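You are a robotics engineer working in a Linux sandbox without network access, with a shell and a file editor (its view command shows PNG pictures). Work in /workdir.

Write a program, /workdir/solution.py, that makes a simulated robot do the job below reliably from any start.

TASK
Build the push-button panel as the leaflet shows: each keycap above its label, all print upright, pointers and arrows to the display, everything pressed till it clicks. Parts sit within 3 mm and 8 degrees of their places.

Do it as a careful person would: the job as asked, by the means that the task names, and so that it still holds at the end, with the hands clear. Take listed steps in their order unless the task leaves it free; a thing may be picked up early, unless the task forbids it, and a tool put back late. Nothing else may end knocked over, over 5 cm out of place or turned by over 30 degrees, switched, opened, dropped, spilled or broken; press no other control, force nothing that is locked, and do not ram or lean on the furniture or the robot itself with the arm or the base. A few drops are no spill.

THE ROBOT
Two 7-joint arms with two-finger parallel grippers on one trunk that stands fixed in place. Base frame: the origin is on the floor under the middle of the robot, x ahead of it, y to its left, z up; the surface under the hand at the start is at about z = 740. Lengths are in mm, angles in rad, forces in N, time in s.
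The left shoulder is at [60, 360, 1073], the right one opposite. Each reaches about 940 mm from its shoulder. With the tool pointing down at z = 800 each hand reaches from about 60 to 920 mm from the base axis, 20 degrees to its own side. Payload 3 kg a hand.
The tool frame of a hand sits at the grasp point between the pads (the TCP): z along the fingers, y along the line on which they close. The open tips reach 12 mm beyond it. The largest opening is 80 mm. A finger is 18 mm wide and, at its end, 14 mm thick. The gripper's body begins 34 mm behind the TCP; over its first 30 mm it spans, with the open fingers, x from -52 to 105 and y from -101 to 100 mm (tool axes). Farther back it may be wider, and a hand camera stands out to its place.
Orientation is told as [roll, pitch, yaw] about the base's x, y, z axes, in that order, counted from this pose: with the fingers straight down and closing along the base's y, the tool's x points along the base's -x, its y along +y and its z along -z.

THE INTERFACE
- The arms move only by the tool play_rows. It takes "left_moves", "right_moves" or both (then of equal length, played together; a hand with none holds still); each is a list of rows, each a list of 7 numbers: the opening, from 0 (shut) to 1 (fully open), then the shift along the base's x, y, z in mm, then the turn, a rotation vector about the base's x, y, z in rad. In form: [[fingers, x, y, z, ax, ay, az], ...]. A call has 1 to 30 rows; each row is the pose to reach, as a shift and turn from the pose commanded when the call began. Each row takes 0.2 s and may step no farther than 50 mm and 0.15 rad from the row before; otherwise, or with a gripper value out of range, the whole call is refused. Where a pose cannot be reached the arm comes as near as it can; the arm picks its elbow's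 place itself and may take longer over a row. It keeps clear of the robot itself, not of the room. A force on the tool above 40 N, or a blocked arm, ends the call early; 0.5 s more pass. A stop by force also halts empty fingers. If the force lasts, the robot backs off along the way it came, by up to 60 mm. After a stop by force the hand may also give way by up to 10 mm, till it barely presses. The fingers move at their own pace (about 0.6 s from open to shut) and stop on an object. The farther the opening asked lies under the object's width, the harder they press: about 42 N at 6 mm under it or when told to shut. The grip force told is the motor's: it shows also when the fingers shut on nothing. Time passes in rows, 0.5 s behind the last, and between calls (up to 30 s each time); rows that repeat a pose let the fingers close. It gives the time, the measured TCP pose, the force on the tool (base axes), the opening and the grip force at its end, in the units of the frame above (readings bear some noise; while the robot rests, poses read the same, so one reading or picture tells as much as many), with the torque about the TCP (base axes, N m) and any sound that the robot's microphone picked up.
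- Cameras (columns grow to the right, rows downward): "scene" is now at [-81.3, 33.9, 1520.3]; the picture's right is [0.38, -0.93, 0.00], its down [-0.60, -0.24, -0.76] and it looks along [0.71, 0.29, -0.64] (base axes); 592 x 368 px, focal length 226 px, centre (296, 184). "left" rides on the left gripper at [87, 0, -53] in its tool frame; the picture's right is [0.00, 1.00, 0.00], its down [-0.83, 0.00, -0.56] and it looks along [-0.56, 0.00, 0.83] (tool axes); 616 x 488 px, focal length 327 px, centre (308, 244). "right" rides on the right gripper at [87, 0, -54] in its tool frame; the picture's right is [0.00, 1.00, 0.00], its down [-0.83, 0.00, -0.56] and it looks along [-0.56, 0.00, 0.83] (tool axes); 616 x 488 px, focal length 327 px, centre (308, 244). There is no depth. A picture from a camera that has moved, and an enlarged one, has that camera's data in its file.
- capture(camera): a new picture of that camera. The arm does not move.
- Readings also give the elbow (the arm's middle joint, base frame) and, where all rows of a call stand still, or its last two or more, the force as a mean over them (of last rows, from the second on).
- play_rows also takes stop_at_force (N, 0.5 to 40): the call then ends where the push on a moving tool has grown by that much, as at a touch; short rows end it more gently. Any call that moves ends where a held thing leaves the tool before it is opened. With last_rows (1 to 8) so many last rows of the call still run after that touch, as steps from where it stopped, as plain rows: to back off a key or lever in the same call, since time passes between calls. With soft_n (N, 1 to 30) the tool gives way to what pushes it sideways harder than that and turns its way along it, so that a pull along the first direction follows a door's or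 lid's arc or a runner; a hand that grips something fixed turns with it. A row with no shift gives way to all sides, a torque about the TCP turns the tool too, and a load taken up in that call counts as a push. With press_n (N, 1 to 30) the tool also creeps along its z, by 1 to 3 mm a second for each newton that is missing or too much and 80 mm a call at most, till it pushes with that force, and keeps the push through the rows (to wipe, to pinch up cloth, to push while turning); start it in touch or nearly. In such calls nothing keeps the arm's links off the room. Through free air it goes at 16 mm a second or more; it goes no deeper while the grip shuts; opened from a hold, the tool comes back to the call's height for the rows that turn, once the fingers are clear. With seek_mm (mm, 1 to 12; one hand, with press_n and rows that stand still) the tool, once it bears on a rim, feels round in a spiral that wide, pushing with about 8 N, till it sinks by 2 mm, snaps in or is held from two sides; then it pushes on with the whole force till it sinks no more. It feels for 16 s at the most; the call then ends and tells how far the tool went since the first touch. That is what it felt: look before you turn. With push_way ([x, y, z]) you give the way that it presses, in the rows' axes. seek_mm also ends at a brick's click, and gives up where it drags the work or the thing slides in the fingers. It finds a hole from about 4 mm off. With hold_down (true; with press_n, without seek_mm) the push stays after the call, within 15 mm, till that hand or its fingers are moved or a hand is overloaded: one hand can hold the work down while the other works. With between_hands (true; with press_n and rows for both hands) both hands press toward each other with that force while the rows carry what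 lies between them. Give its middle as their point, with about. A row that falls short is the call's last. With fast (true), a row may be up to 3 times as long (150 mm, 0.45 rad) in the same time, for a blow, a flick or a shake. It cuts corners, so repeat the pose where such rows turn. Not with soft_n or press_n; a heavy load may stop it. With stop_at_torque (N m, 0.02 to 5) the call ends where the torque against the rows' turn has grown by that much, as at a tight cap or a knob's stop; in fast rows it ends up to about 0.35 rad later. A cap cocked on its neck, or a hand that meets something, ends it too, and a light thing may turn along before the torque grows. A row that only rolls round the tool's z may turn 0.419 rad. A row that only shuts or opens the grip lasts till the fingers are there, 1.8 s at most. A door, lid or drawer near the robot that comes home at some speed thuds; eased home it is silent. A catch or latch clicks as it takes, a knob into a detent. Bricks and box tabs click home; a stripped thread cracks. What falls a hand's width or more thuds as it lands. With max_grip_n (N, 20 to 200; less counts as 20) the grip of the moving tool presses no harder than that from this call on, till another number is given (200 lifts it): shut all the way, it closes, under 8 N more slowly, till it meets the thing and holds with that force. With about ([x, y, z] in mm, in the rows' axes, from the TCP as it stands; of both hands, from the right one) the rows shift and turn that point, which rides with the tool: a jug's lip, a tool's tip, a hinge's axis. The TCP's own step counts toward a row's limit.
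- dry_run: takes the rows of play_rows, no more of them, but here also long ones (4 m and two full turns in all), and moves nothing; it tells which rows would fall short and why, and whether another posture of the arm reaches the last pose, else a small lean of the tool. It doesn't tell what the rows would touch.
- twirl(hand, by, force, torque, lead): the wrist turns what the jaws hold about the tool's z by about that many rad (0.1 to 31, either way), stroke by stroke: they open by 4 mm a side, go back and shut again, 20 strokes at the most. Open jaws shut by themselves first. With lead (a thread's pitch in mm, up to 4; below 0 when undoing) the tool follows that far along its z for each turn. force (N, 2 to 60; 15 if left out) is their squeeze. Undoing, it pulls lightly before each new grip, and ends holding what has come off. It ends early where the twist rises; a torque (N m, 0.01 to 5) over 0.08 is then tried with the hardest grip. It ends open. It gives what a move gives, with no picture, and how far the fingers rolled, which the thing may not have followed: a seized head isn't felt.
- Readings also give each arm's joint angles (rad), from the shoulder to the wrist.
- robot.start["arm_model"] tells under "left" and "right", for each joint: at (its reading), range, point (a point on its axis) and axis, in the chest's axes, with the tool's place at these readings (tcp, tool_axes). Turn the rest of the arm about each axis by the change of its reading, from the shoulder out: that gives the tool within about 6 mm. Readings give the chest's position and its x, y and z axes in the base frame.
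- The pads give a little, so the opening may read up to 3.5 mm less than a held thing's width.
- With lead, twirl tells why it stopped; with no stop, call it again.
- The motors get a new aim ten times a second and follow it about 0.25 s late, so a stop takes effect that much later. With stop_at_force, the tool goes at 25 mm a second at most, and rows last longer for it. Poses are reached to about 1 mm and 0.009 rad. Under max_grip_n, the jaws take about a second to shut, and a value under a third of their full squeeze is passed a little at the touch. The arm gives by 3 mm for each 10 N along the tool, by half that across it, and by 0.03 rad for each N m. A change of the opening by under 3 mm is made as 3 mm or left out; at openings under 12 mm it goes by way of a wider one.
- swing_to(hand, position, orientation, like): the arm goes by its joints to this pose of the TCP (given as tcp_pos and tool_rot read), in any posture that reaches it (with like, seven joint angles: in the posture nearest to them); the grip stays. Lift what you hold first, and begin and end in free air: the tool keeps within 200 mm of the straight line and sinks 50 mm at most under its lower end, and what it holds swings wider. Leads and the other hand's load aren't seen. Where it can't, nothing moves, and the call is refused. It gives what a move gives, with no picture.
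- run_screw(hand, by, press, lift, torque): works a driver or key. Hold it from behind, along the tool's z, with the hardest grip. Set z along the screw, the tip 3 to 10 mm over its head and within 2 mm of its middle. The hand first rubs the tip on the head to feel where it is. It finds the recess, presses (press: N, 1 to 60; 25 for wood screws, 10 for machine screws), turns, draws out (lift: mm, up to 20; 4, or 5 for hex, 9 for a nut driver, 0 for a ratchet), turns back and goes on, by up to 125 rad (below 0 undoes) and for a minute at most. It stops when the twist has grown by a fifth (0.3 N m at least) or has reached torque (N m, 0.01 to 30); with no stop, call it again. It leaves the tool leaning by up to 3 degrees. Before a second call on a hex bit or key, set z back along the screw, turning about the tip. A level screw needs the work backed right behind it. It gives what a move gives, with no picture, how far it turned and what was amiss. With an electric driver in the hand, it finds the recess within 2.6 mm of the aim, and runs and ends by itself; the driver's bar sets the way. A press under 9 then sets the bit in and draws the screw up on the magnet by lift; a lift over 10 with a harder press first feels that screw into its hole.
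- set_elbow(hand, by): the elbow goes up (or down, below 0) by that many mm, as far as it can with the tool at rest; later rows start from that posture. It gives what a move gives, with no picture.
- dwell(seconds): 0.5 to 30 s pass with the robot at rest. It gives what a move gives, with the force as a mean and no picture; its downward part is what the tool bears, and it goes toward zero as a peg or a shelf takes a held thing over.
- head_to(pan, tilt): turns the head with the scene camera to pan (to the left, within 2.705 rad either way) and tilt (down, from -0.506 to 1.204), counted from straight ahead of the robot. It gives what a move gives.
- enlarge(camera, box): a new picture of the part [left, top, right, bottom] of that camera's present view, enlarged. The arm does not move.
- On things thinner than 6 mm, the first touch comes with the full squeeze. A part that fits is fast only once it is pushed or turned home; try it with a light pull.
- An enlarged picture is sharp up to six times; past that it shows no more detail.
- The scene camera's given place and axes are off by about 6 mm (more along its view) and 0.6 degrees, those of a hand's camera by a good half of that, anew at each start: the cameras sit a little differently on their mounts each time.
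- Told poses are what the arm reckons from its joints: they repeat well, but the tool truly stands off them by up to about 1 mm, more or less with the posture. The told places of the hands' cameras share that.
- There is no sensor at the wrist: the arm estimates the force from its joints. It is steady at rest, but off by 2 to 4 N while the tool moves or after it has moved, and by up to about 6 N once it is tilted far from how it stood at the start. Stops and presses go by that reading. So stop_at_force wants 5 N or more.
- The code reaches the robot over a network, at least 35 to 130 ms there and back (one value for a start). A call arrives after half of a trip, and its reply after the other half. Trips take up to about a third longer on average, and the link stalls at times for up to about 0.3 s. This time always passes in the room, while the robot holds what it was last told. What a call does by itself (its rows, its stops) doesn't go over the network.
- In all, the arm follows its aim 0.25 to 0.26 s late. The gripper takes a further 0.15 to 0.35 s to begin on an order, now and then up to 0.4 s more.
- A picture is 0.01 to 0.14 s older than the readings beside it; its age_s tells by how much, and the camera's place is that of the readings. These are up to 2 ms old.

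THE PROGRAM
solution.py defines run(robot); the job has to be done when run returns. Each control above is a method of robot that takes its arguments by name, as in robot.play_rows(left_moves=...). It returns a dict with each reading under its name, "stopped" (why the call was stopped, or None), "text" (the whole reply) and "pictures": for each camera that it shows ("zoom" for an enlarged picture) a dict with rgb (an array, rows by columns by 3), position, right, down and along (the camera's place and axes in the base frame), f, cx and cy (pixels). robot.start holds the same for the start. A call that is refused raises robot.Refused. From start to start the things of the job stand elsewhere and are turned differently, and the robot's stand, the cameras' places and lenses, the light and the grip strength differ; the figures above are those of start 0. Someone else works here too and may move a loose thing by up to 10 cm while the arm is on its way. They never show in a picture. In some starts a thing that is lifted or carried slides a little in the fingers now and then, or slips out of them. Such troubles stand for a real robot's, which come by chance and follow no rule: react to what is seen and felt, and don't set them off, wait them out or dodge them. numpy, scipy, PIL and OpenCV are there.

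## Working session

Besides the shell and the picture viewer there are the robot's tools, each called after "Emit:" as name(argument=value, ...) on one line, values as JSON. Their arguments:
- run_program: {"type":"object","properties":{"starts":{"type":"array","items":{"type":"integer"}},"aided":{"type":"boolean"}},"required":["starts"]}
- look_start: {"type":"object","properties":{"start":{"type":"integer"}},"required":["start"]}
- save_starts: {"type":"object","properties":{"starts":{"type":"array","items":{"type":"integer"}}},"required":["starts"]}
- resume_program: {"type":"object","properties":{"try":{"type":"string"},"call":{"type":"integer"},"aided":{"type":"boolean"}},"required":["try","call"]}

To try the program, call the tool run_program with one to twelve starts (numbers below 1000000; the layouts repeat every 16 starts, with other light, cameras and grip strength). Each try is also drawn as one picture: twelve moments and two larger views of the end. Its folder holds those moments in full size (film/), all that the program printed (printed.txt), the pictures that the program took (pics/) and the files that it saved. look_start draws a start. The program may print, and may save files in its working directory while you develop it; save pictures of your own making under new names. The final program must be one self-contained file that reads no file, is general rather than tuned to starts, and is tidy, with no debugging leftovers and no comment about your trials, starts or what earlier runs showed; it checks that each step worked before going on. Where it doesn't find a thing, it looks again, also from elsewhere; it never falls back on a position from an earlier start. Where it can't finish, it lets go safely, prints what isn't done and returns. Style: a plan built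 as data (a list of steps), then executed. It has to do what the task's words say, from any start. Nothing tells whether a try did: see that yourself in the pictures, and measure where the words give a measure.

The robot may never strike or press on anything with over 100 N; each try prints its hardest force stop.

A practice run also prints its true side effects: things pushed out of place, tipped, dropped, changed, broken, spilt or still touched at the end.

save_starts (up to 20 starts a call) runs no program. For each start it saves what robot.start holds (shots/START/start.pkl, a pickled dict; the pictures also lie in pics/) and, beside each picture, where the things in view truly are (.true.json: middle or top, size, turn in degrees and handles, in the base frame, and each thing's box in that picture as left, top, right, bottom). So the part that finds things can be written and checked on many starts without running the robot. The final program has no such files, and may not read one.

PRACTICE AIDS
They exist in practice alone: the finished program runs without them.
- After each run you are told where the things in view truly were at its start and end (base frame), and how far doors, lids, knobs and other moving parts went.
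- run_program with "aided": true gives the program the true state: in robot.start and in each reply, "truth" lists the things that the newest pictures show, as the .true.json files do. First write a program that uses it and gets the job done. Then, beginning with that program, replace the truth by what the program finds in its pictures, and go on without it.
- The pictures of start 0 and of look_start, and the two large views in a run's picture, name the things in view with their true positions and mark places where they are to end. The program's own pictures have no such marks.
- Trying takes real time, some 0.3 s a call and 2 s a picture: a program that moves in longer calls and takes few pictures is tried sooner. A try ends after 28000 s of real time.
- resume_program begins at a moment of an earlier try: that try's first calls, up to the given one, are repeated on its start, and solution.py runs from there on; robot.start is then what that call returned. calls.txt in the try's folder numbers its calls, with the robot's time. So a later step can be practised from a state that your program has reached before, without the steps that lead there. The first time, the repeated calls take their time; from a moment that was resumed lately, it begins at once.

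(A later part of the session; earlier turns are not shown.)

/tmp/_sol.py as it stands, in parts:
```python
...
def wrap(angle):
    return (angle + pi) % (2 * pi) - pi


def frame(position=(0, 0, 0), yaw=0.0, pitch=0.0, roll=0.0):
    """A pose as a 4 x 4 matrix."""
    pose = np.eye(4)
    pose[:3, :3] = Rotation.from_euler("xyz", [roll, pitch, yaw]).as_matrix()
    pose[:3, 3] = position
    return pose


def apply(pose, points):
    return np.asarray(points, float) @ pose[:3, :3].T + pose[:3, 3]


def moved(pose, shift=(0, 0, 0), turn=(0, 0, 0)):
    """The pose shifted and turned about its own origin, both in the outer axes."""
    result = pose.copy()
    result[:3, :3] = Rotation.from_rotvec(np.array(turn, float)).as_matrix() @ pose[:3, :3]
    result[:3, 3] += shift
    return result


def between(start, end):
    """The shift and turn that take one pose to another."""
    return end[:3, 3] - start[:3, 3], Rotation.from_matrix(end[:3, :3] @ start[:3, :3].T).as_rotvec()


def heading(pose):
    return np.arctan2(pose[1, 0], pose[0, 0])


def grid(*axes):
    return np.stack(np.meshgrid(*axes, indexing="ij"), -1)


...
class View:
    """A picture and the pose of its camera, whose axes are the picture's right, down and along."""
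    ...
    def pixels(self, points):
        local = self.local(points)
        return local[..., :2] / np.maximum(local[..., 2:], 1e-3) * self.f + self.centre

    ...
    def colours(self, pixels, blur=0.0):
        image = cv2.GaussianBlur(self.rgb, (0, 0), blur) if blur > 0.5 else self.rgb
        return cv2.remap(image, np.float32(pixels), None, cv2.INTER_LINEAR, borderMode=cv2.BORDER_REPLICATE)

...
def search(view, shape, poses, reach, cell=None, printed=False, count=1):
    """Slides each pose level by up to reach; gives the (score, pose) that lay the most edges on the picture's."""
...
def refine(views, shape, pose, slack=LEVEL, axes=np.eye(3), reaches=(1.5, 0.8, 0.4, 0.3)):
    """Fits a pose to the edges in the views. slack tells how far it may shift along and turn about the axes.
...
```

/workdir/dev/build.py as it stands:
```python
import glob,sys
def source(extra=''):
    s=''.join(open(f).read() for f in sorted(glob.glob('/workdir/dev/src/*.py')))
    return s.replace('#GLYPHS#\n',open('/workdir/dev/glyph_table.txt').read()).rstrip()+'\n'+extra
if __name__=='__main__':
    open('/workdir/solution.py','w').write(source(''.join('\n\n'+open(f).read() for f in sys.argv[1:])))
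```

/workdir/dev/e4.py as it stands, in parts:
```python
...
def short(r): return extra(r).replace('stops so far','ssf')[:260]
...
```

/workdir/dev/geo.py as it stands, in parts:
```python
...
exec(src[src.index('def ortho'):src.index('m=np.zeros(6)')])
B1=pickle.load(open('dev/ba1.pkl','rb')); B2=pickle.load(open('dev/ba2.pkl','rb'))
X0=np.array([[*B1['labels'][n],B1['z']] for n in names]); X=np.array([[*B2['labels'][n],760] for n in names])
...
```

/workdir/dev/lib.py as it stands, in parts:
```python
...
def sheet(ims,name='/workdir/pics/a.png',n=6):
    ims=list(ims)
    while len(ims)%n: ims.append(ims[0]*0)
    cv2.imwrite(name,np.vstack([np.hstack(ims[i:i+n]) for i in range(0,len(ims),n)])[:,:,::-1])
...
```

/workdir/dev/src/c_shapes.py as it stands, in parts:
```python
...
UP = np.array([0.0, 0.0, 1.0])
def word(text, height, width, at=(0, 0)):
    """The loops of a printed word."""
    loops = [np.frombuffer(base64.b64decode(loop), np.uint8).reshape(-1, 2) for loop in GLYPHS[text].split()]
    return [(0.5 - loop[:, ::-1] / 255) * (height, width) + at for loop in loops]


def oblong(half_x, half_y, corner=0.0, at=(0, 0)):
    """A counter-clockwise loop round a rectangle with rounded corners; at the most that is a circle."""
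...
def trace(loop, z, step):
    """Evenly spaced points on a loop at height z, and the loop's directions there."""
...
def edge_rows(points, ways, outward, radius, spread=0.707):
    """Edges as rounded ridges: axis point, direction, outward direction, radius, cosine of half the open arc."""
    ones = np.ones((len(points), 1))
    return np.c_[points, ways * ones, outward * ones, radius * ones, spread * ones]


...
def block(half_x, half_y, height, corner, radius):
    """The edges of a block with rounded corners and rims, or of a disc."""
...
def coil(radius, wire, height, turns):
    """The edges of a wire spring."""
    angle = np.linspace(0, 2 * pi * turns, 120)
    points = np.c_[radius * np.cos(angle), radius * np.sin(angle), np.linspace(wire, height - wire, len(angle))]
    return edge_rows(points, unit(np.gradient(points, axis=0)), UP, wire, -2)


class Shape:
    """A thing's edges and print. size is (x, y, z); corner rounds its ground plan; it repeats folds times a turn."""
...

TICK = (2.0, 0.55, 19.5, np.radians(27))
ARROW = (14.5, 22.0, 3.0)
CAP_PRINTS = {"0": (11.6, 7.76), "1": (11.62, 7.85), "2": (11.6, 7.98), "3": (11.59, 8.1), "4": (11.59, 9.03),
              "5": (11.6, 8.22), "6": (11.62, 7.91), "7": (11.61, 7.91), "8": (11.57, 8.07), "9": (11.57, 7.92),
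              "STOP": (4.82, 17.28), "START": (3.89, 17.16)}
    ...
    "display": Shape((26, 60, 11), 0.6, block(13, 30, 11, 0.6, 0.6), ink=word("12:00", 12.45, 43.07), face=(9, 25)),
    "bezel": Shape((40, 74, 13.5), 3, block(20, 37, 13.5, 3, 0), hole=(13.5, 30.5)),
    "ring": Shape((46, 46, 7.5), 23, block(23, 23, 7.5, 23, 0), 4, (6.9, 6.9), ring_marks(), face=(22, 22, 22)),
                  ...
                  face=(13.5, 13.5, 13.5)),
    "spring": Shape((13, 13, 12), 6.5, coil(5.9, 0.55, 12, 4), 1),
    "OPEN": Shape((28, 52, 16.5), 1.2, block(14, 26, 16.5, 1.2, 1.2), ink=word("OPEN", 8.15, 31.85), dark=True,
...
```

View /workdir/pics/a.png

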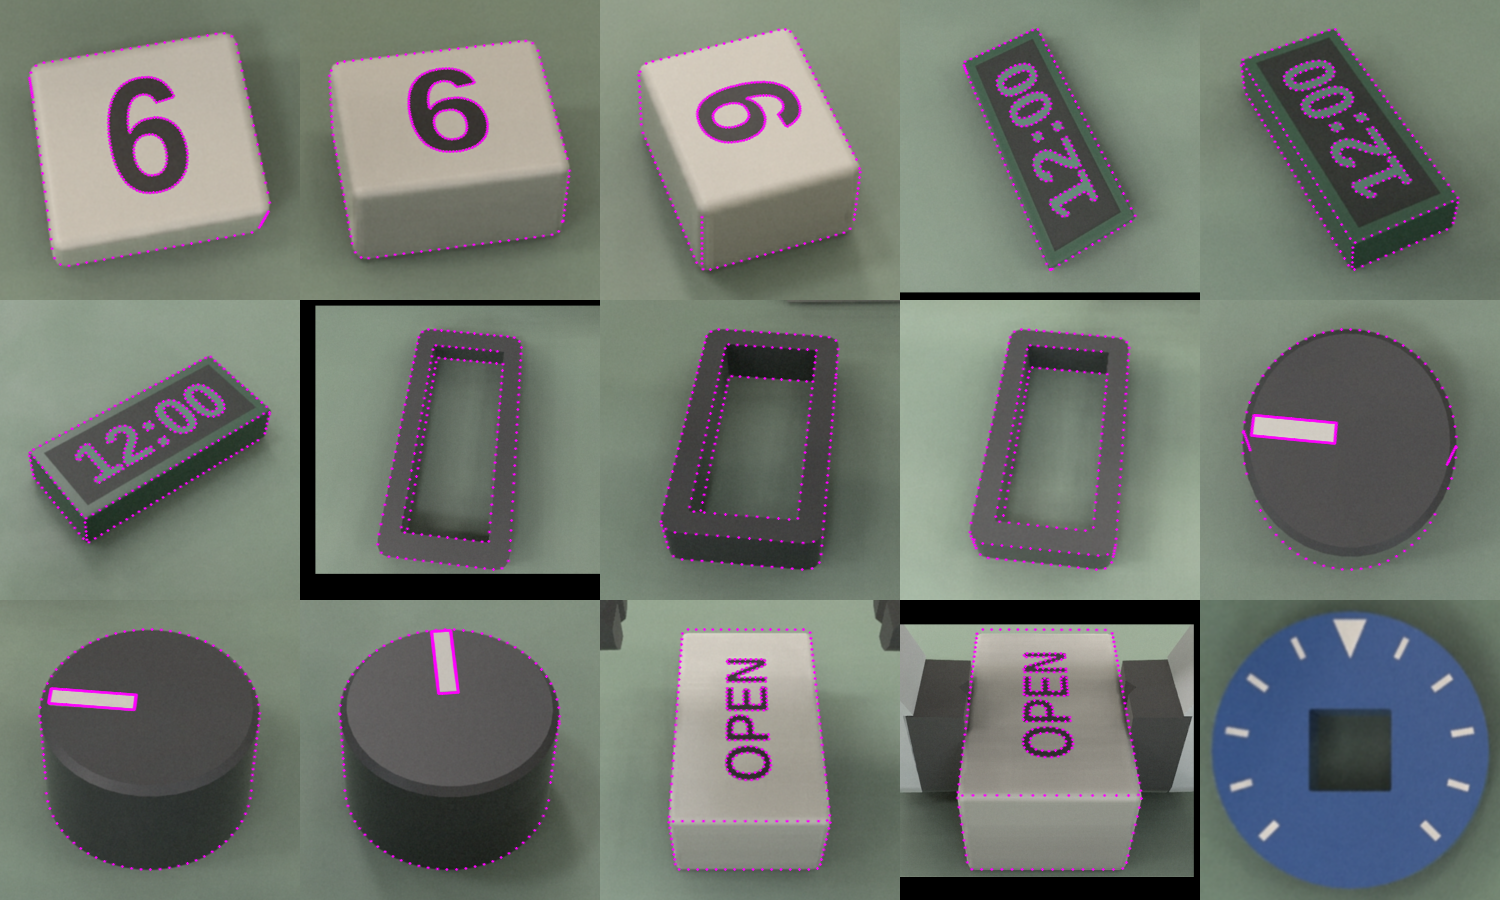

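View /workdir/pics/b.png

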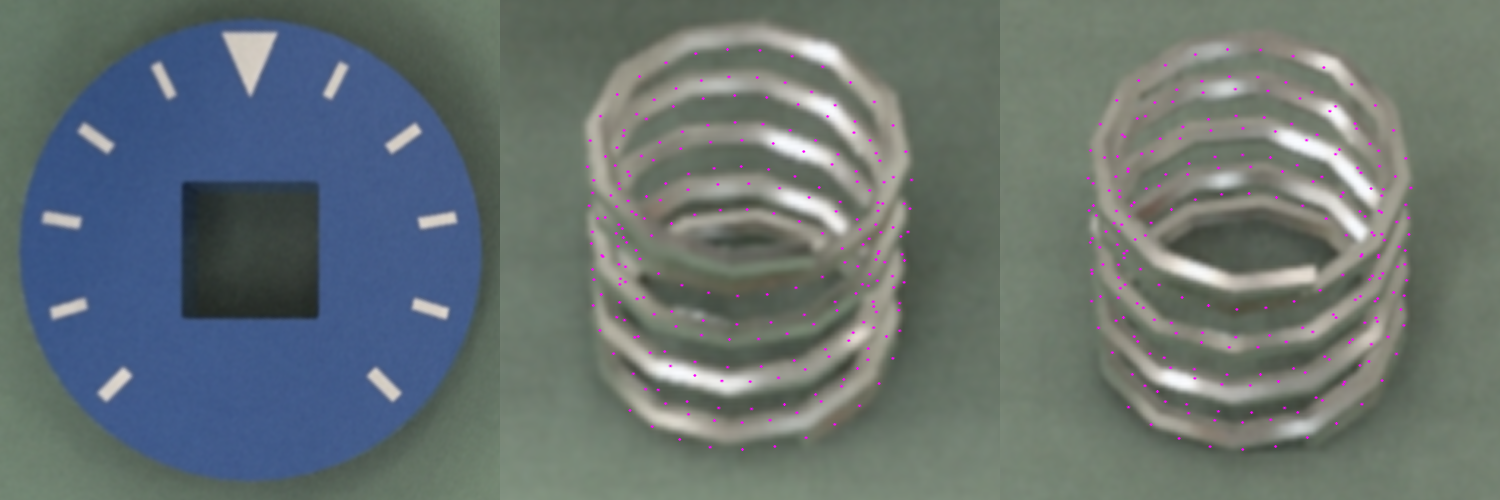

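```bash
cd /workdir; python - <<'EOF'
import re
s=open('dev/src/c_shapes.py').read()
s=s.replace('TICK = (2.0, 0.55, 19.5, np.radians(27))\nARROW = (14.5, 22.0, 3.0)','TICK = (1.85, 0.6, 19.0, np.radians(27))\nARROW = (15.0, 21.7, 2.8)')
s=s.replace('block(20, 37, 13.5, 3, 0), hole=(13.5, 30.5)','block(20, 37, 13, 4, 0), hole=(13.6, 30.6)').replace('(40, 74, 13.5), 3','(40, 74, 13), 4').replace('coil(5.9, 0.55, 12, 4)','coil(5.9, 0.5, 12, 5)')
s+='''# The panel: its origin is the middle of the plate's top. A fitting is (x, y, half x, half y, height).
PLATE_HEIGHT = 20.0
KEY_STEMS = [(x, y) for x in (56, 21, -14, -49) for y in (-25, -61, -97)]
DIALS = {"TIME": (1, 91), "POWER": (1, 31)}
HEADER, PEG = (52, 61), (-57, 61)
LABEL_BELOW_STEM, LABEL_BELOW_DIAL = 14.7, 28.4
LABELS = {text: (7.2, 7.2 * width / height) for text, (height, width) in CAP_PRINTS.items()}
LABELS.update({"STOP": (6.6, 24.6), "START": (5.43, 24.6), "TIME": (7.2, 24.5), "POWER": (7.29, 37.6)})
FITTINGS = ([(*at, 6, 7, 2) for at in KEY_STEMS] + [(*at, 2.5, 3.5, 8) for at in KEY_STEMS]
            + [(*at, 6.5, 6.5, 8) for at in DIALS.values()] + [(*at, 2, 3, 17) for at in DIALS.values()]
            + [(*HEADER, 3, 20, 5), (*PEG, 4.5, 4.5, 5)] + [(PEG[0], PEG[1] + y, 11, 4, 9) for y in (-18, 18)])
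SLABS = [(0, 0, 79.5, 124.5, 0), (0, 0, 92.5, 124.5, -6.5), (0, 0, 92, 148.5, -15)]


def bare_panel():
    """The panel as the upper edges of its slabs and fittings."""
    loops = [trace(oblong(a, b, at=(x, y)), z, 6 if a > 20 else 4) for x, y, a, b, z in SLABS + FITTINGS]
    return Shape((185, 297, 0), 0, np.concatenate([edge_rows(points, ways, UP, 0, -2) for points, ways in loops]))


def labelled_panel(labels):
    """The panel as its print; labels gives each word's place."""
    ink = [loop for text, at in labels.items() for loop in word(text, *LABELS[text], at=at)]
    return Shape((185, 297, 0), 0, np.zeros((0, 11)), ink=ink)


'''
open('dev/src/c_shapes.py','w').write(s)
EOF
cat > dev/src/e_arm.py <<'EOF'
# ---------------------------------------------------------------- the arms
# A hand's pose has its origin at the TCP, y along the closing line and z up the fingers; its camera is on the -x side.

def camera_pose(picture):
    pose = frame(picture["position"])
    pose[:3, :3] = Rotation.from_matrix(np.c_[picture["right"], picture["down"], picture["along"]]).as_matrix()
    return pose


class Arm:
    """One arm. Its poses are in the world: the base frame, set right so that both arms agree on the panel."""

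    def __init__(self, robot, side):
        self.robot, self.side = robot, side
        model = robot.start["arm_model"][side]
        self.shoulder = np.add(robot.start["chest position"], model["point"][0])
        self.twist_middle = np.mean(model["range"][6])
        self.to_world = np.eye(4)
        self.read(robot.start)
        self.aim, self.opening = self.pose, 80.0
        self.mount = inv(self.pose) @ camera_pose(robot.start["pictures"][side])
        self.lens = {key: robot.start["pictures"][side][key] for key in ("f", "cx", "cy")}
        self.picture_size = np.array(robot.start["pictures"][side]["rgb"].shape[1::-1])

    def read(self, reply):
        roll, pitch, yaw = reply[self.side + "_tool_rot"]
        self.pose = self.to_world @ frame(reply[self.side + "_tcp_pos"], yaw, pitch, roll)
        self.force = np.array(reply[self.side + "_force"])
        self.width = reply[self.side + "_gripper_width"]

    def bearing(self, pose):
        return np.arctan2(*(pose[:2, 3] - self.shoulder[:2])[::-1])

    def twist(self, pose):
        """How far the last joint stands from the middle of its range."""
        return wrap(heading(pose) - self.bearing(pose) - self.twist_middle)

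    def line(self, start, end, step=45.0):
        """Poses from start to end, turning the way that the wrist allows."""
        ends = []
        for pose in (start, end):
            roll, pitch, _ = Rotation.from_matrix(pose[:3, :3]).as_euler("xyz")
            ends.append(np.r_[pose[:3, 3], self.bearing(pose) + self.twist_middle + self.twist(pose), pitch, roll])
        change = ends[1] - ends[0]
        count = int(max(norm(change[:3]) / step, (abs(change[3]) + norm(change[4:])) / 0.14)) + 1
        return [frame(row[:3], *row[3:]) for row in np.linspace(*ends, count + 1)[1:]]

    def rows(self, poses):
        rows = [[self.opening / 80, *np.concatenate(between(self.aim, pose))] for pose in poses]
        return {self.side + "_moves": [[float(number) for number in row] for row in rows]}

    def play(self, poses, **options):
        """Goes through the poses; gives the last reply. Ends early where the robot stops or falls short."""
        for first in range(0, len(poses), 20):
            batch = poses[first:first + 20]
            reply = self.robot.play_rows(**self.rows(batch), **options)
            self.read(reply)
            shift, turn = between(self.pose, batch[-1])
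            self.arrived = not reply["stopped"] and norm(shift) < 2.5 and norm(turn) < 0.03
            self.aim = batch[-1] if self.arrived else self.pose
            if not self.arrived:
                break
        return reply

    def move(self, goal, step=45.0, **options):
        return self.play(self.line(self.aim, goal, step), **options)

    def open(self, width):
        self.opening = min(80.0, width)
        return self.play([self.aim])

    def look(self, point=None, radius=None):
        """A picture from the hand's camera; enlarged to radius round point, if that is given."""
        camera = self.pose @ self.mount
        if point is None:
            picture = self.robot.capture(camera=self.side)["pictures"][self.side]
        else:
            local = apply(inv(camera), point)
            middle = local[:2] / local[2] * self.lens["f"] + (self.lens["cx"], self.lens["cy"])
            half = self.picture_size * np.clip(radius * self.lens["f"] / local[2] / self.picture_size[1], 1 / 12, 0.5)
            middle = np.clip(middle, half, self.picture_size - half)
            box = [int(round(edge)) for edge in (*(middle - half), *(middle + half))]
            picture = self.robot.enlarge(camera=self.side, box=box)["pictures"]["zoom"]
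        return View(picture, camera)

    def viewpoint(self, point, distance, yaw=0.0, pitch=0.0, slant=0.4):
        """The hand's pose from which its camera sees point at that distance, slant off the fingers' line."""
        ray = np.array([np.sin(slant), 0, -np.cos(slant)])
        return frame(point, yaw, pitch) @ frame(-self.mount[:3, 3] - distance * ray)


EOF
cat > dev/hook.py <<'EOF'
import pickle
LOG = []
def note(*a):
    with open('notes.txt', 'a') as f: print(*a, file=f)
np.set_printoptions(precision=2, suppress=True, linewidth=200)
def extra(r):
    return ' | '.join(l for l in r['text'].split('\n') if not l.startswith(('left_','right_','chest','head','time','left joints','right joints')))
def keep(tag, view_or_pic, **k):
    LOG.append(dict(tag=tag, pic=view_or_pic, **k))
_View = View.__init__
def _init(self, picture, pose):
    _View(self, picture, pose); self.picture = picture
View.__init__ = _init
def snap(arm, tag, *a):
    v = arm.look(*a); keep(tag, v.picture, side=arm.side, pose=arm.pose.copy(), mount=arm.mount.copy(), width=arm.width); return v
def save(**k):
    for l in LOG:
        if 'rgb' in l['pic'] and not isinstance(l['pic']['rgb'], bytes):
            l['pic'] = dict(l['pic'], rgb=cv2.imencode('.png', l['pic']['rgb'])[1].tobytes())
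    pickle.dump(dict(log=LOG, **k), open('log.pkl', 'wb'))
EOF
cat >> dev/lib.py <<'EOF'
def load(run):
    D=pickle.load(open(glob.glob(f'/workdir/runs/{run}*/log.pkl')[0] if '/' not in run else run,'rb'))
    for l in D['log']: l['pic']['rgb']=cv2.imdecode(np.frombuffer(l['pic']['rgb'],np.uint8),1)
    return D
EOF
cat > dev/t2.py <<'EOF'
from lib import *
B=bare_panel(); ims=[]
for s in range(16):
    st=pickle.load(open(f'shots/{s}/start.pkl','rb')); out=[]
    for cam in ('left','right','scene'):
        p=st['pictures'][cam]; v=View(p,camera_pose(p)); t=time.time()
        (sc,pose),=search(v,B,[frame((660,80,760),a) for a in np.arange(-.3,.31,.025)],200,cell=3)
        pose,sh=refine([v],B,pose,reaches=(4,3,2,1))
        out.append(f'{cam} {sc:.2f} {sh:.2f} {pose[:2,3].round(0)} {np.degrees(heading(pose)):.1f}')
    print(s,' | '.join(out),round(time.time()-t,1), st['left_tcp_pos'],st['right_tcp_pos'], round(st['pictures']['left']['f']),round(st['pictures']['right']['f']))
EOF
python dev/t2.py
```

```text
0 left 0.33 0.55 [665. 104.] -0.1 | right 0.37 0.64 [669. 101.] 0.0 | scene 0.44 0.88 [656. 112.] 0.7 1.6 [570.7, 326.6, 1004.8] [532.9, -135.4, 1012.8] 327 327
1 left 0.34 0.70 [711.  55.] -0.3 | right 0.30 0.47 [712.  49.] -0.3 | scene 0.42 0.76 [717.  57.] 0.5 1.6 [602.6, 334.0, 1070.0] [540.8, -215.3, 1014.7] 327 327
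2 left 0.45 0.71 [714.  51.] -0.3 | right 0.41 0.59 [715.  56.] 0.1 | scene 0.46 0.83 [720.  56.] 0.5 1.6 [472.6, 230.2, 1090.7] [648.1, -113.6, 1079.0] 327 327
3 left 0.43 0.53 [715. -43.] 0.3 | right 0.21 0.59 [714. -55.] 0.2 | scene 0.45 0.71 [712. -36.] 0.4 1.6 [569.3, 106.4, 1001.5] [554.0, -417.7, 994.0] 327 327
4 left 0.28 0.65 [665.   9.] 0.3 | right 0.43 0.68 [661.   6.] 0.0 | scene 0.46 0.80 [653.  11.] -0.3 1.5 [564.2, 285.3, 1001.8] [495.6, -167.4, 1062.1] 327 327
5 left 0.43 0.77 [669. 107.] -0.1 | right 0.32 0.76 [667. 104.] -0.0 | scene 0.46 0.81 [663. 108.] -0.4 1.5 [541.9, 328.5, 1078.2] [524.4, -207.7, 1038.3] 327 327
6 left 0.37 0.39 [718.  -0.] 0.0 | right 0.39 0.73 [712.   6.] -0.1 | scene 0.48 0.85 [710.  -2.] 0.1 1.6 [558.2, 144.4, 1041.7] [543.2, -280.1, 1090.5] 327 327
7 left 0.45 0.69 [669.  10.] 0.1 | right 0.38 0.67 [666.   2.] 0.1 | scene 0.46 0.79 [659.  14.] -0.1 1.6 [513.9, 213.9, 1016.2] [611.7, -226.0, 1081.0] 327 327
8 left 0.39 0.66 [666. -48.] 0.1 | right 0.32 0.49 [666. -42.] 0.1 | scene 0.45 0.73 [667. -44.] 0.1 1.5 [643.2, 134.3, 1009.8] [494.8, -327.1, 1052.2] 327 327
9 left 0.36 0.58 [713. -94.] -0.1 | right 0.40 0.69 [717. -96.] 0.3 | scene 0.42 0.81 [708. -96.] -0.1 1.5 [480.7, 65.0, 1011.8] [508.0, -359.6, 1075.9] 327 327
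10 left 0.40 0.51 [713. -46.] 0.1 | right 0.39 0.62 [713. -41.] -0.0 | scene 0.43 0.81 [700. -49.] -0.1 1.6 [540.5, 134.7, 1082.5] [513.4, -317.2, 1061.9] 327 327
11 left 0.39 0.38 [667. -44.] -0.5 | right 0.28 0.71 [667. -46.] 0.1 | scene 0.46 0.74 [670. -39.] 0.1 1.5 [656.0, 115.1, 989.4] [456.3, -361.7, 1000.8] 327 327
12 left 0.39 0.56 [666.   5.] -0.1 | right 0.23 0.38 [664.  10.] 0.0 | scene 0.50 0.83 [636.   5.] -0.3 1.5 [594.9, 195.9, 1074.5] [436.9, -290.1, 996.6] 327 327
13 left 0.43 0.75 [666. -46.] -0.2 | right 0.31 0.61 [663. -42.] -0.3 | scene 0.41 0.69 [677. -39.] -0.1 1.5 [527.0, 144.2, 1041.9] [521.7, -338.2, 1021.1] 327 327
14 left 0.42 0.60 [665. 105.] -0.4 | right 0.37 0.69 [666.  99.] -0.2 | scene 0.44 0.82 [660. 113.] 1.2 1.5 [581.6, 255.8, 987.5] [519.7, -184.0, 1067.2] 327 327
15 left 0.41 0.56 [665. 107.] 0.5 | right 0.26 0.68 [661. 102.] 0.3 | scene 0.44 0.78 [658.  99.] 0.4 1.5 [564.9, 302.5, 1032.5] [543.9, -207.8, 1001.3] 327 327
```

```bash
cd /workdir; cat > dev/e5.py <<'EOF'
def run(robot):
    L, R = Arm(robot, 'left'), Arm(robot, 'right')
    R.move(frame((400, -450, 1000)))
    L.move(frame((600, 300, 850)))
    for goal in [frame((700, 200, 800)), frame((950, 300, 800)), frame((700, 200, 800), 2.3)]:
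        r = robot.dry_run(**L.rows([goal])); note({k: v for k, v in r.items() if k != 'pictures'})
    rng = np.random.default_rng(0); out = []
    for A in (L, R):
        A.move(frame((550, A.shoulder[1], 900)))
        for i in range(120):
            az = rng.uniform(-.7, .3) * np.sign(A.shoulder[1]); yaw = rng.uniform(-pi, pi); pitch = rng.choice([0, 0, rng.uniform(-.8, .8)])
            g = frame((0, 0, 0), yaw, pitch); d = rng.uniform(695, 730) if i % 2 else rng.uniform(400, 700)
            for rad in np.arange(300, 1100, 1.):
                g[:3, 3] = (*(A.shoulder[:2] + rad * np.array([np.cos(az), np.sin(az)])), 755)
                F = apply(g, (0, 0, 207)) - A.shoulder; a = F @ g[:3, 2]
                if np.hypot(a, norm(F - a * g[:3, 2]) - 88) > d: break
            ps = A.line(A.aim, g); ps = ps[::-1][::3][::-1]
            r = robot.dry_run(**A.rows(ps)); out.append((A.side, az, yaw, pitch, d, A.twist(g), len(ps), r['text']))
        A.move(frame((400, 450 * np.sign(A.shoulder[1]), 1000)))
    for yaw in (0, pi / 2, -pi / 2, -pi):
        L.move(frame((520, 170, 900), yaw)); L.open(80 if yaw == 0 else 30)
        for z in (900,):
            R.move(frame((520, -150, 950), pi / 2)); R.move(frame((520, -120, 900), pi / 2, -0.97)); note(R.arrived, R.pose[:3, 3])
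            v = snap(R, 'hand'); LOG[-1]['other'] = L.pose.copy()
    save(reach=out)
EOF
python dev/build.py dev/hook.py dev/e5.py
```

```text
(no output)
```

Emit:
run_program(starts=[0])

```text
start 0: the program ran to its end; ended at 59 s after 270 calls; force stops 0; side effects: none; picture: runs/009_start0/film.png
truly, at the start (base frame, mm): time dial ring middle [509.0, 228.0, 744.0], turned -154.0 degrees; power dial ring middle [404.0, 365.0, 744.0], turned -127.0 degrees; button spring middle [795.0, 181.0, 746.0], turned -156.0 degrees; seven keycap middle [675.0, -131.0, 746.0], turned 104.0 degrees; start keycap middle [709.0, -204.0, 746.0], turned -88.0 degrees; two keycap middle [548.0, -185.0, 746.0], turned 66.0 degrees; four keycap middle [772.0, -140.0, 746.0], turned 125.0 degrees; nine keycap middle [581.0, -252.0, 746.0], turned 178.0 degrees; zero keycap middle [469.0, -38.0, 746.0], turned -134.0 degrees; stop keycap middle [788.0, 132.0, 746.0], turned -174.0 degrees; one keycap middle [732.0, -92.0, 746.0], turned 145.0 degrees; six keycap middle [511.0, 7.0, 746.0], turned -81.0 degrees; three keycap middle [456.0, 45.0, 746.0], turned 7.0 degrees; eight keycap middle [553.0, -70.0, 746.0], turned -98.0 degrees; five keycap middle [627.0, -154.0, 746.0], turned 13.0 degrees; pointer knob middle [672.0, 319.0, 749.0], turned -5.0 degrees
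truly, at the end (base frame, mm): time dial ring middle [509.0, 228.0, 744.0], turned -154.0 degrees; power dial ring middle [404.0, 365.0, 744.0], turned -127.0 degrees; button spring middle [795.0, 181.0, 746.0], turned -156.0 degrees; two keycap middle [548.0, -185.0, 746.0], turned 66.0 degrees; zero keycap middle [469.0, -38.0, 746.0], turned -134.0 degrees; stop keycap middle [788.0, 132.0, 746.0], turned -174.0 degrees; six keycap middle [511.0, 7.0, 746.0], turned -81.0 degrees; three keycap middle [456.0, 45.0, 746.0], turned 7.0 degrees; eight keycap middle [553.0, -70.0, 746.0], turned -98.0 degrees; pointer knob middle [672.0, 319.0, 749.0], turned -5.0 degrees; pointer knob middle [857.0, 443.0, 749.0], turned -104.0 degrees; clock display middle [660.0, 410.0, 745.0], turned 27.0 degrees; display bezel middle [757.0, 329.0, 746.0], turned 174.0 degrees; door button middle [428.0, 186.0, 748.0], turned 7.0 degrees; push-button panel middle [665.0, 105.0, 762.0], turned -90.0 degrees; cam lever middle [606.0, -347.0, 744.0], turned -78.0 degrees
```

```bash
cd /workdir; cut -c1-700 runs/009_start0/notes.txt; cat > dev/t3.py <<'EOF'
from lib import *
D=load('009')
import re
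ok=[r for r in D['reach'] if 'short' not in r[-1] and 'not' not in r[-1]]
print(len(ok),ok[0][-1] if ok else '')
for r in sorted(D['reach'],key=lambda r:r[4]):
    if r not in ok and (r[4]<716): print(r[0][0],np.array(r[1:6]),r[6],r[-1][:130].replace('\n',' '))
print(np.sort([r[4] for r in ok])[-25:]); print(np.sort([abs(r[5]) for r in ok])[-8:])
sheet([l['pic']['rgb'][::-1,::-1] for l in D['log']],n=2)
EOF
python dev/t3.py | cut -c1-230 | head -60
```

```text
{'stopped': None, 'text': 'every row is in reach', 'every row is in reach': ''}
{'stopped': None, 'text': 'left hand would fall short: row 1 (row 1: the arm is stretched; short by 88.0 mm and 0.0 rad; no clear posture reaches the last pose from here)', 'left hand would fall short': 'row 1 (row 1: the arm is stretched; short by 88.0 mm and 0.0 rad; no clear posture reaches the last pose from here)'}
{'stopped': None, 'text': 'every row is in reach', 'every row is in reach': ''}
True [ 519.9 -120.1  900. ]
True [ 519.8 -119.5  899.9]
True [ 520.2 -120.   900.4]
True [ 520.  -119.8  900. ]
173 every row is in reach
l [ -0.21   2.99   0.   480.95  -2.29] 8 left hand would fall short: row 8 (row 8: joint 7 at its end (1 is at the shoulder); short by 1.0 mm and 0.314 rad; another postur
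r [  0.41   2.93   0.23 488.85  -2.97] 9 right hand would fall short: row 8, 9 (row 8: joint 7 at its end (1 is at the shoulder); short by 27.0 mm and 0.314 rad; another p
l [ -0.29   2.58   0.   524.62  -2.63] 9 left hand would fall short: row 8, 9 (row 8: joint 7 at its end (1 is at the shoulder); short by 2.0 mm and 0.419 rad; another pos
l [ -0.63   2.14   0.   529.09  -2.72] 10 left hand would fall short: row 8, 9, 10 (row 8: joint 7 at its end (1 is at the shoulder); short by 4.0 mm and 0.628 rad; another
r [  0.32  -3.06   0.52 530.78  -2.59] 9 right hand would fall short: row 9 (row 9: joint 7 at its end (1 is at the shoulder); short by 8.0 mm and 0.07 rad; another postur
r [ -0.19   2.4    0.   535.42  -2.91] 10 right hand would fall short: row 8 (row 8: joint 7 at its end (1 is at the shoulder); short by 3.0 mm and 0.052 rad; another postu
r [  0.1   -2.96   0.   544.76  -2.28] 8 right hand would fall short: row 8 (row 8: joint 7 at its end (1 is at the shoulder); short by 17.0 mm and 0.244 rad; another post
r [  0.56  -2.43   0.   555.61  -2.21] 6 right hand would fall short: row 6 (row 6: joint 7 at its end (1 is at the shoulder); short by 26.0 mm and 0.175 rad; another post
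l [ -0.21   2.45   0.   571.46  -2.84] 10 left hand would fall short: row 9, 10 (row 9: joint 7 at its end (1 is at the shoulder); short by 1.0 mm and 0.262 rad; another po
l [ -0.26   2.86   0.   586.06  -2.38] 9 left hand would fall short: row 9 (row 9: joint 7 at its end (1 is at the shoulder); short by 2.0 mm and 0.401 rad; another postur
l [ -0.5    2.96   0.   652.35  -2.03] 8 left hand would fall short: row 8 (row 8: joint 7 at its end (1 is at the shoulder); short by 8.0 mm and 0.873 rad; another postur
r [  0.55  -2.59   0.   667.11  -2.36] 7 right hand would fall short: row 7 (row 7: joint 7 at its end (1 is at the shoulder); short by 70.0 mm and 0.419 rad; another post
l [  0.23   2.94   0.   694.36  -2.79] 8 left hand would fall short: row 8 (row 8: joint 2, 7 at its end (1 is at the shoulder); short by 4.0 mm and 0.244 rad; another pos
r [  0.24   2.83   0.   697.31  -2.91] 9 right hand would fall short: row 7, 8, 9 (row 7: joint 7 at its end (1 is at the shoulder); short by 15.0 mm and 0.14 rad; another
r [ -0.21   2.78   0.48 699.28  -2.51] 10 right hand would fall short: row 9, 10 (row 9: joint 7 at its end (1 is at the shoulder); short by 21.0 mm and 0.175 rad; another 
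r [  0.52  -2.68   0.   700.21  -2.41] 7 right hand would fall short: row 6, 7 (row 6: joint 7 at its end (1 is at the shoulder); short by 18.0 mm and 0.105 rad; another p
l [ -0.14   2.74   0.   700.77  -2.62] 9 left hand would fall short: row 9 (row 9: joint 7 at its end (1 is at the shoulder); short by 3.0 mm and 0.454 rad; another postur
r [ -0.16  -2.65   0.   700.77  -1.71] 7 right hand would fall short: row 7 (row 7: joint 7 at its end (1 is at the shoulder); short by 7.0 mm and 0.052 rad; another postu
l [ -0.01   2.59   0.52 701.27  -2.89] 11 left hand would fall short: row 10, 11 (row 10: the arm is stretched; short by 23.0 mm and 3.246 rad; another posture of the arm r
r [  0.02   2.76   0.   702.88  -2.75] 9 right hand would fall short: row 7, 8, 9 (row 7: joint 7 at its end (1 is at the shoulder); short by 9.0 mm and 0.087 rad; another
l [  0.02   2.52   0.   703.36  -2.99] 9 left hand would fall short: row 8, 9 (row 8: joint 7 at its end (1 is at the shoulder); short by 2.0 mm and 0.384 rad; another pos
l [ -0.62   2.36   0.   704.17  -2.52] 10 left hand would fall short: row 9, 10 (row 9: joint 7 at its end (1 is at the shoulder); short by 7.0 mm and 0.785 rad; another po
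r [  0.55   3.09   0.67 705.14  -2.95] 10 right hand would fall short: row 9, 10 (row 9: joint 7 at its end (1 is at the shoulder); short by 57.0 mm and 0.367 rad; another 
l [ -0.63   2.1    0.   706.39  -2.76] 10 left hand would fall short: row 8, 9, 10 (row 8: joint 7 at its end (1 is at the shoulder); short by 7.0 mm and 0.838 rad; another
r [  0.66  -1.96  -0.65 706.67  -1.83] 7 right hand would fall short: row 7 (row 7: joint 2, 7 at its end (1 is at the shoulder); short by 30.0 mm and 0.14 rad; another po
r [  0.69  -1.99   0.   708.24  -1.9 ] 5 right hand would fall short: row 5 (row 5: joint 7 at its end (1 is at the shoulder); short by 42.0 mm and 0.157 rad; another post
l [ -0.54   2.21   0.   708.7   -2.75] 10 left hand would fall short: row 8, 9, 10 (row 8: joint 7 at its end (1 is at the shoulder); short by 6.0 mm and 0.855 rad; another
r [  0.19  -2.18  -0.44 710.87  -1.58] 7 right hand would fall short: row 7 (row 7: joint 2, 7 at its end (1 is at the shoulder); short by 6.0 mm and 0.052 rad; another po
l [ -0.37   2.79  -0.48 712.93  -2.34] 10 left hand would fall short: row 10 (row 10: joint 2, 7 at its end (1 is at the shoulder); short by 4.0 mm and 0.716 rad; another p
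r [  0.55  -2.38  -0.68 713.7   -2.14] 8 right hand would fall short: row 8 (row 8: joint 2, 7 at its end (1 is at the shoulder); short by 53.0 mm and 0.349 rad; another p
[710.98 711.09 711.66 712.67 713.09 713.95 714.03 714.65 714.89 715.1  715.11 715.59 716.38 716.5  717.86 718.65 719.35 719.83 719.95 720.77 721.17 721.3  721.87 722.04 722.3 ]
[3.05 3.07 3.07 3.07 3.09 3.11 3.14 3.14]
```

View /workdir/pics/a.png

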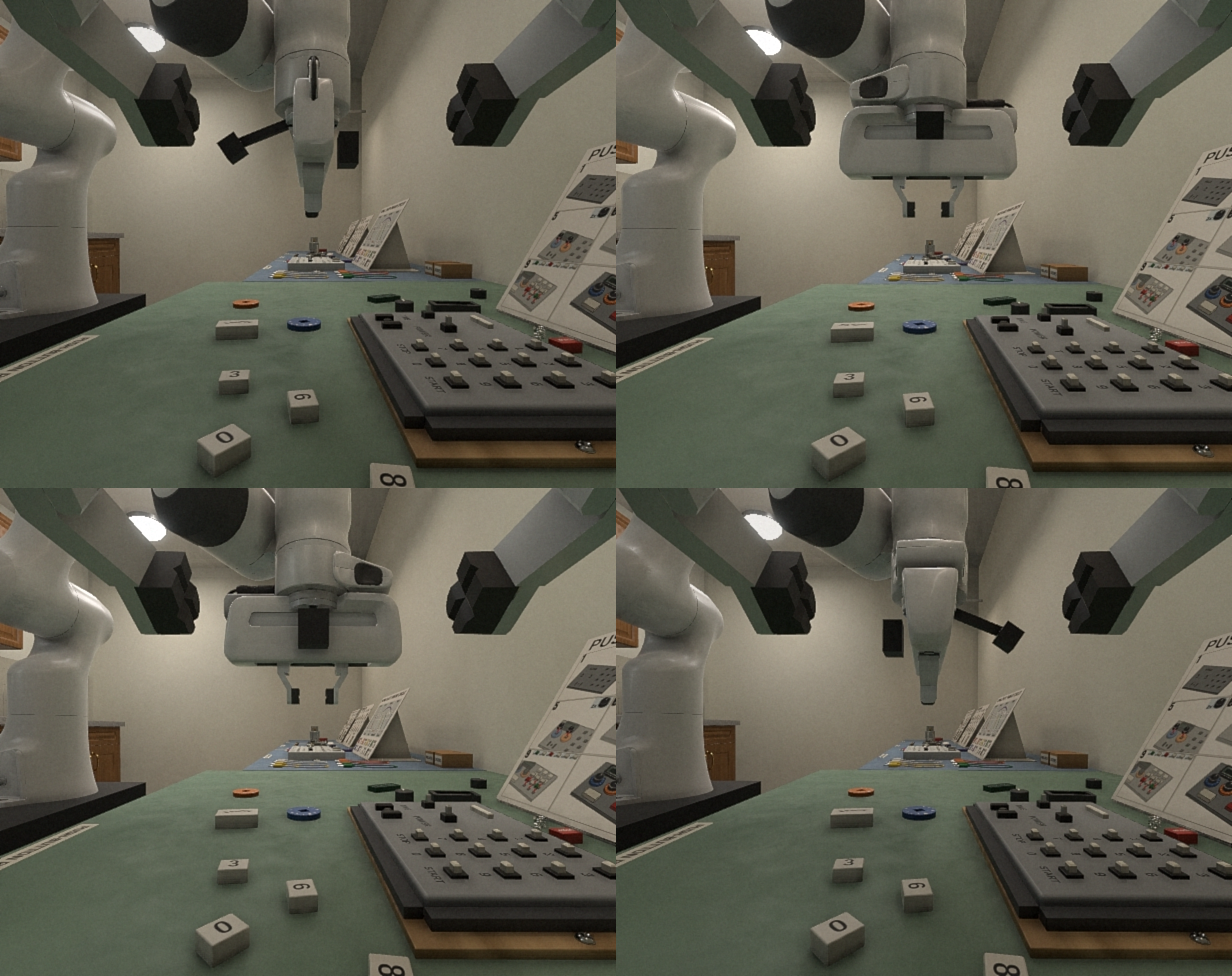

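```bash
cd /workdir; cat > dev/t3.py <<'EOF'
from lib import *
D=load('009'); B2=pickle.load(open('dev/ba2.pkl','rb')); ims=[]
for i,ax in ((0,0),(2,1)):
    l=D['log'][i]; cam=camera_pose(l['pic']); m=B2['m']['right']; cam=cam@moved(np.eye(4),m[:3],m[3:6]); v=View(l['pic'],cam)
    u=np.arange(-130,130,.4); z=np.arange(230,-20,-.4); G=grid(z,u); P=np.zeros((*G.shape[:2],3)); P[...,ax]=G[...,1]; P[...,2]=G[...,0]
    im=np.uint8(np.clip(v.colours(v.pixels(apply(l['other'],P)))*1.5,0,255))
    for a in range(-120,121,20): x=int((a+130)/.4); im[::3,x]=(255,255,0); cv2.putText(im,str(a),(x+1,620),0,.35,(255,0,0))
    for a in range(0,221,20): y=int((230-a)/.4); im[y,::3]=(255,255,0); cv2.putText(im,str(a),(0,y),0,.4,(255,0,0))
    ims.append(im); print(apply(inv(l['other']),v.eye))
sheet(ims,n=2)
EOF
python dev/t3.py
```

```text
[  -5.53 -320.1   -83.79]
[319.85  -4.8  -82.91]
```

View /workdir/pics/a.png

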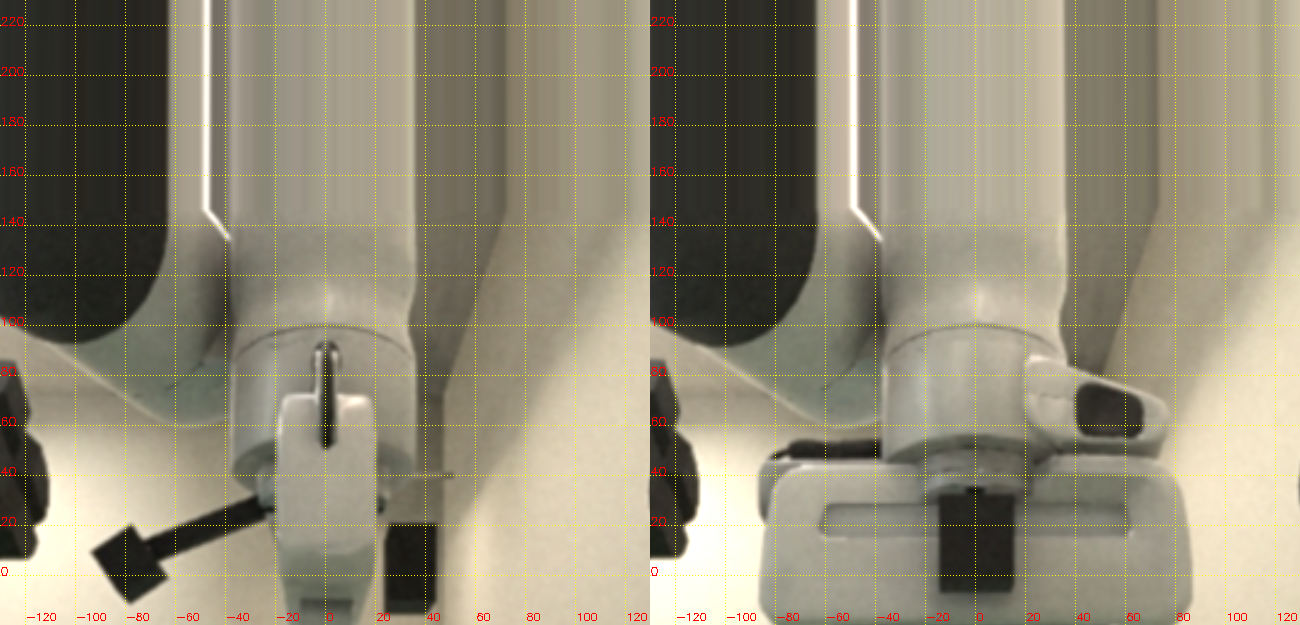

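```bash
cd /workdir; python - <<'EOF'
import sys; sys.path.insert(0,'dev')
from lib import *
D=load('009'); B2=pickle.load(open('dev/ba2.pkl','rb'))
l=D['log'][0]; print(l['pic']['position'],l['pic']['along'],l['pose'],l['other'],l['mount'],B2['m'],(l['pose']@l['mount'])[:3,3],sep='\n')
EOF
```

```text
[ 520.7 -213.5  859.1]
[ 0.    1.   -0.01]
[[  -0.     -1.      0.    519.9 ]
 [   0.57   -0.     -0.82 -120.1 ]
 [   0.82    0.      0.57  900.  ]
 [   0.      0.      0.      1.  ]]
[[  1.    0.   -0.  520.5]
 [  0.    1.    0.  169.9]
 [  0.    0.    1.  899.7]
 [  0.    0.    0.    1. ]]
[[  0.     0.83   0.56 -85.4 ]
 [  1.    -0.    -0.     0.  ]
 [  0.     0.56  -0.83  53.6 ]
 [  0.     0.     0.     1.  ]]
{'left': array([  2.64, -41.34,  66.27,   0.01,  -0.  ,  -0.  ]), 'right': array([  5.62, -42.71,  63.62,   0.01,  -0.  ,   0.  ])}
[ 520.03 -212.79  860.32]
```

```bash
cd /workdir; sed -i "s/m=B2\['m'\]\['right'\]; cam=cam@moved(np.eye(4),m\[:3\],m\[3:6\]); //" dev/t3.py; python dev/t3.py
```

```text
[   0.12 -383.4   -40.6 ]
[383.18   0.59 -39.73]
```

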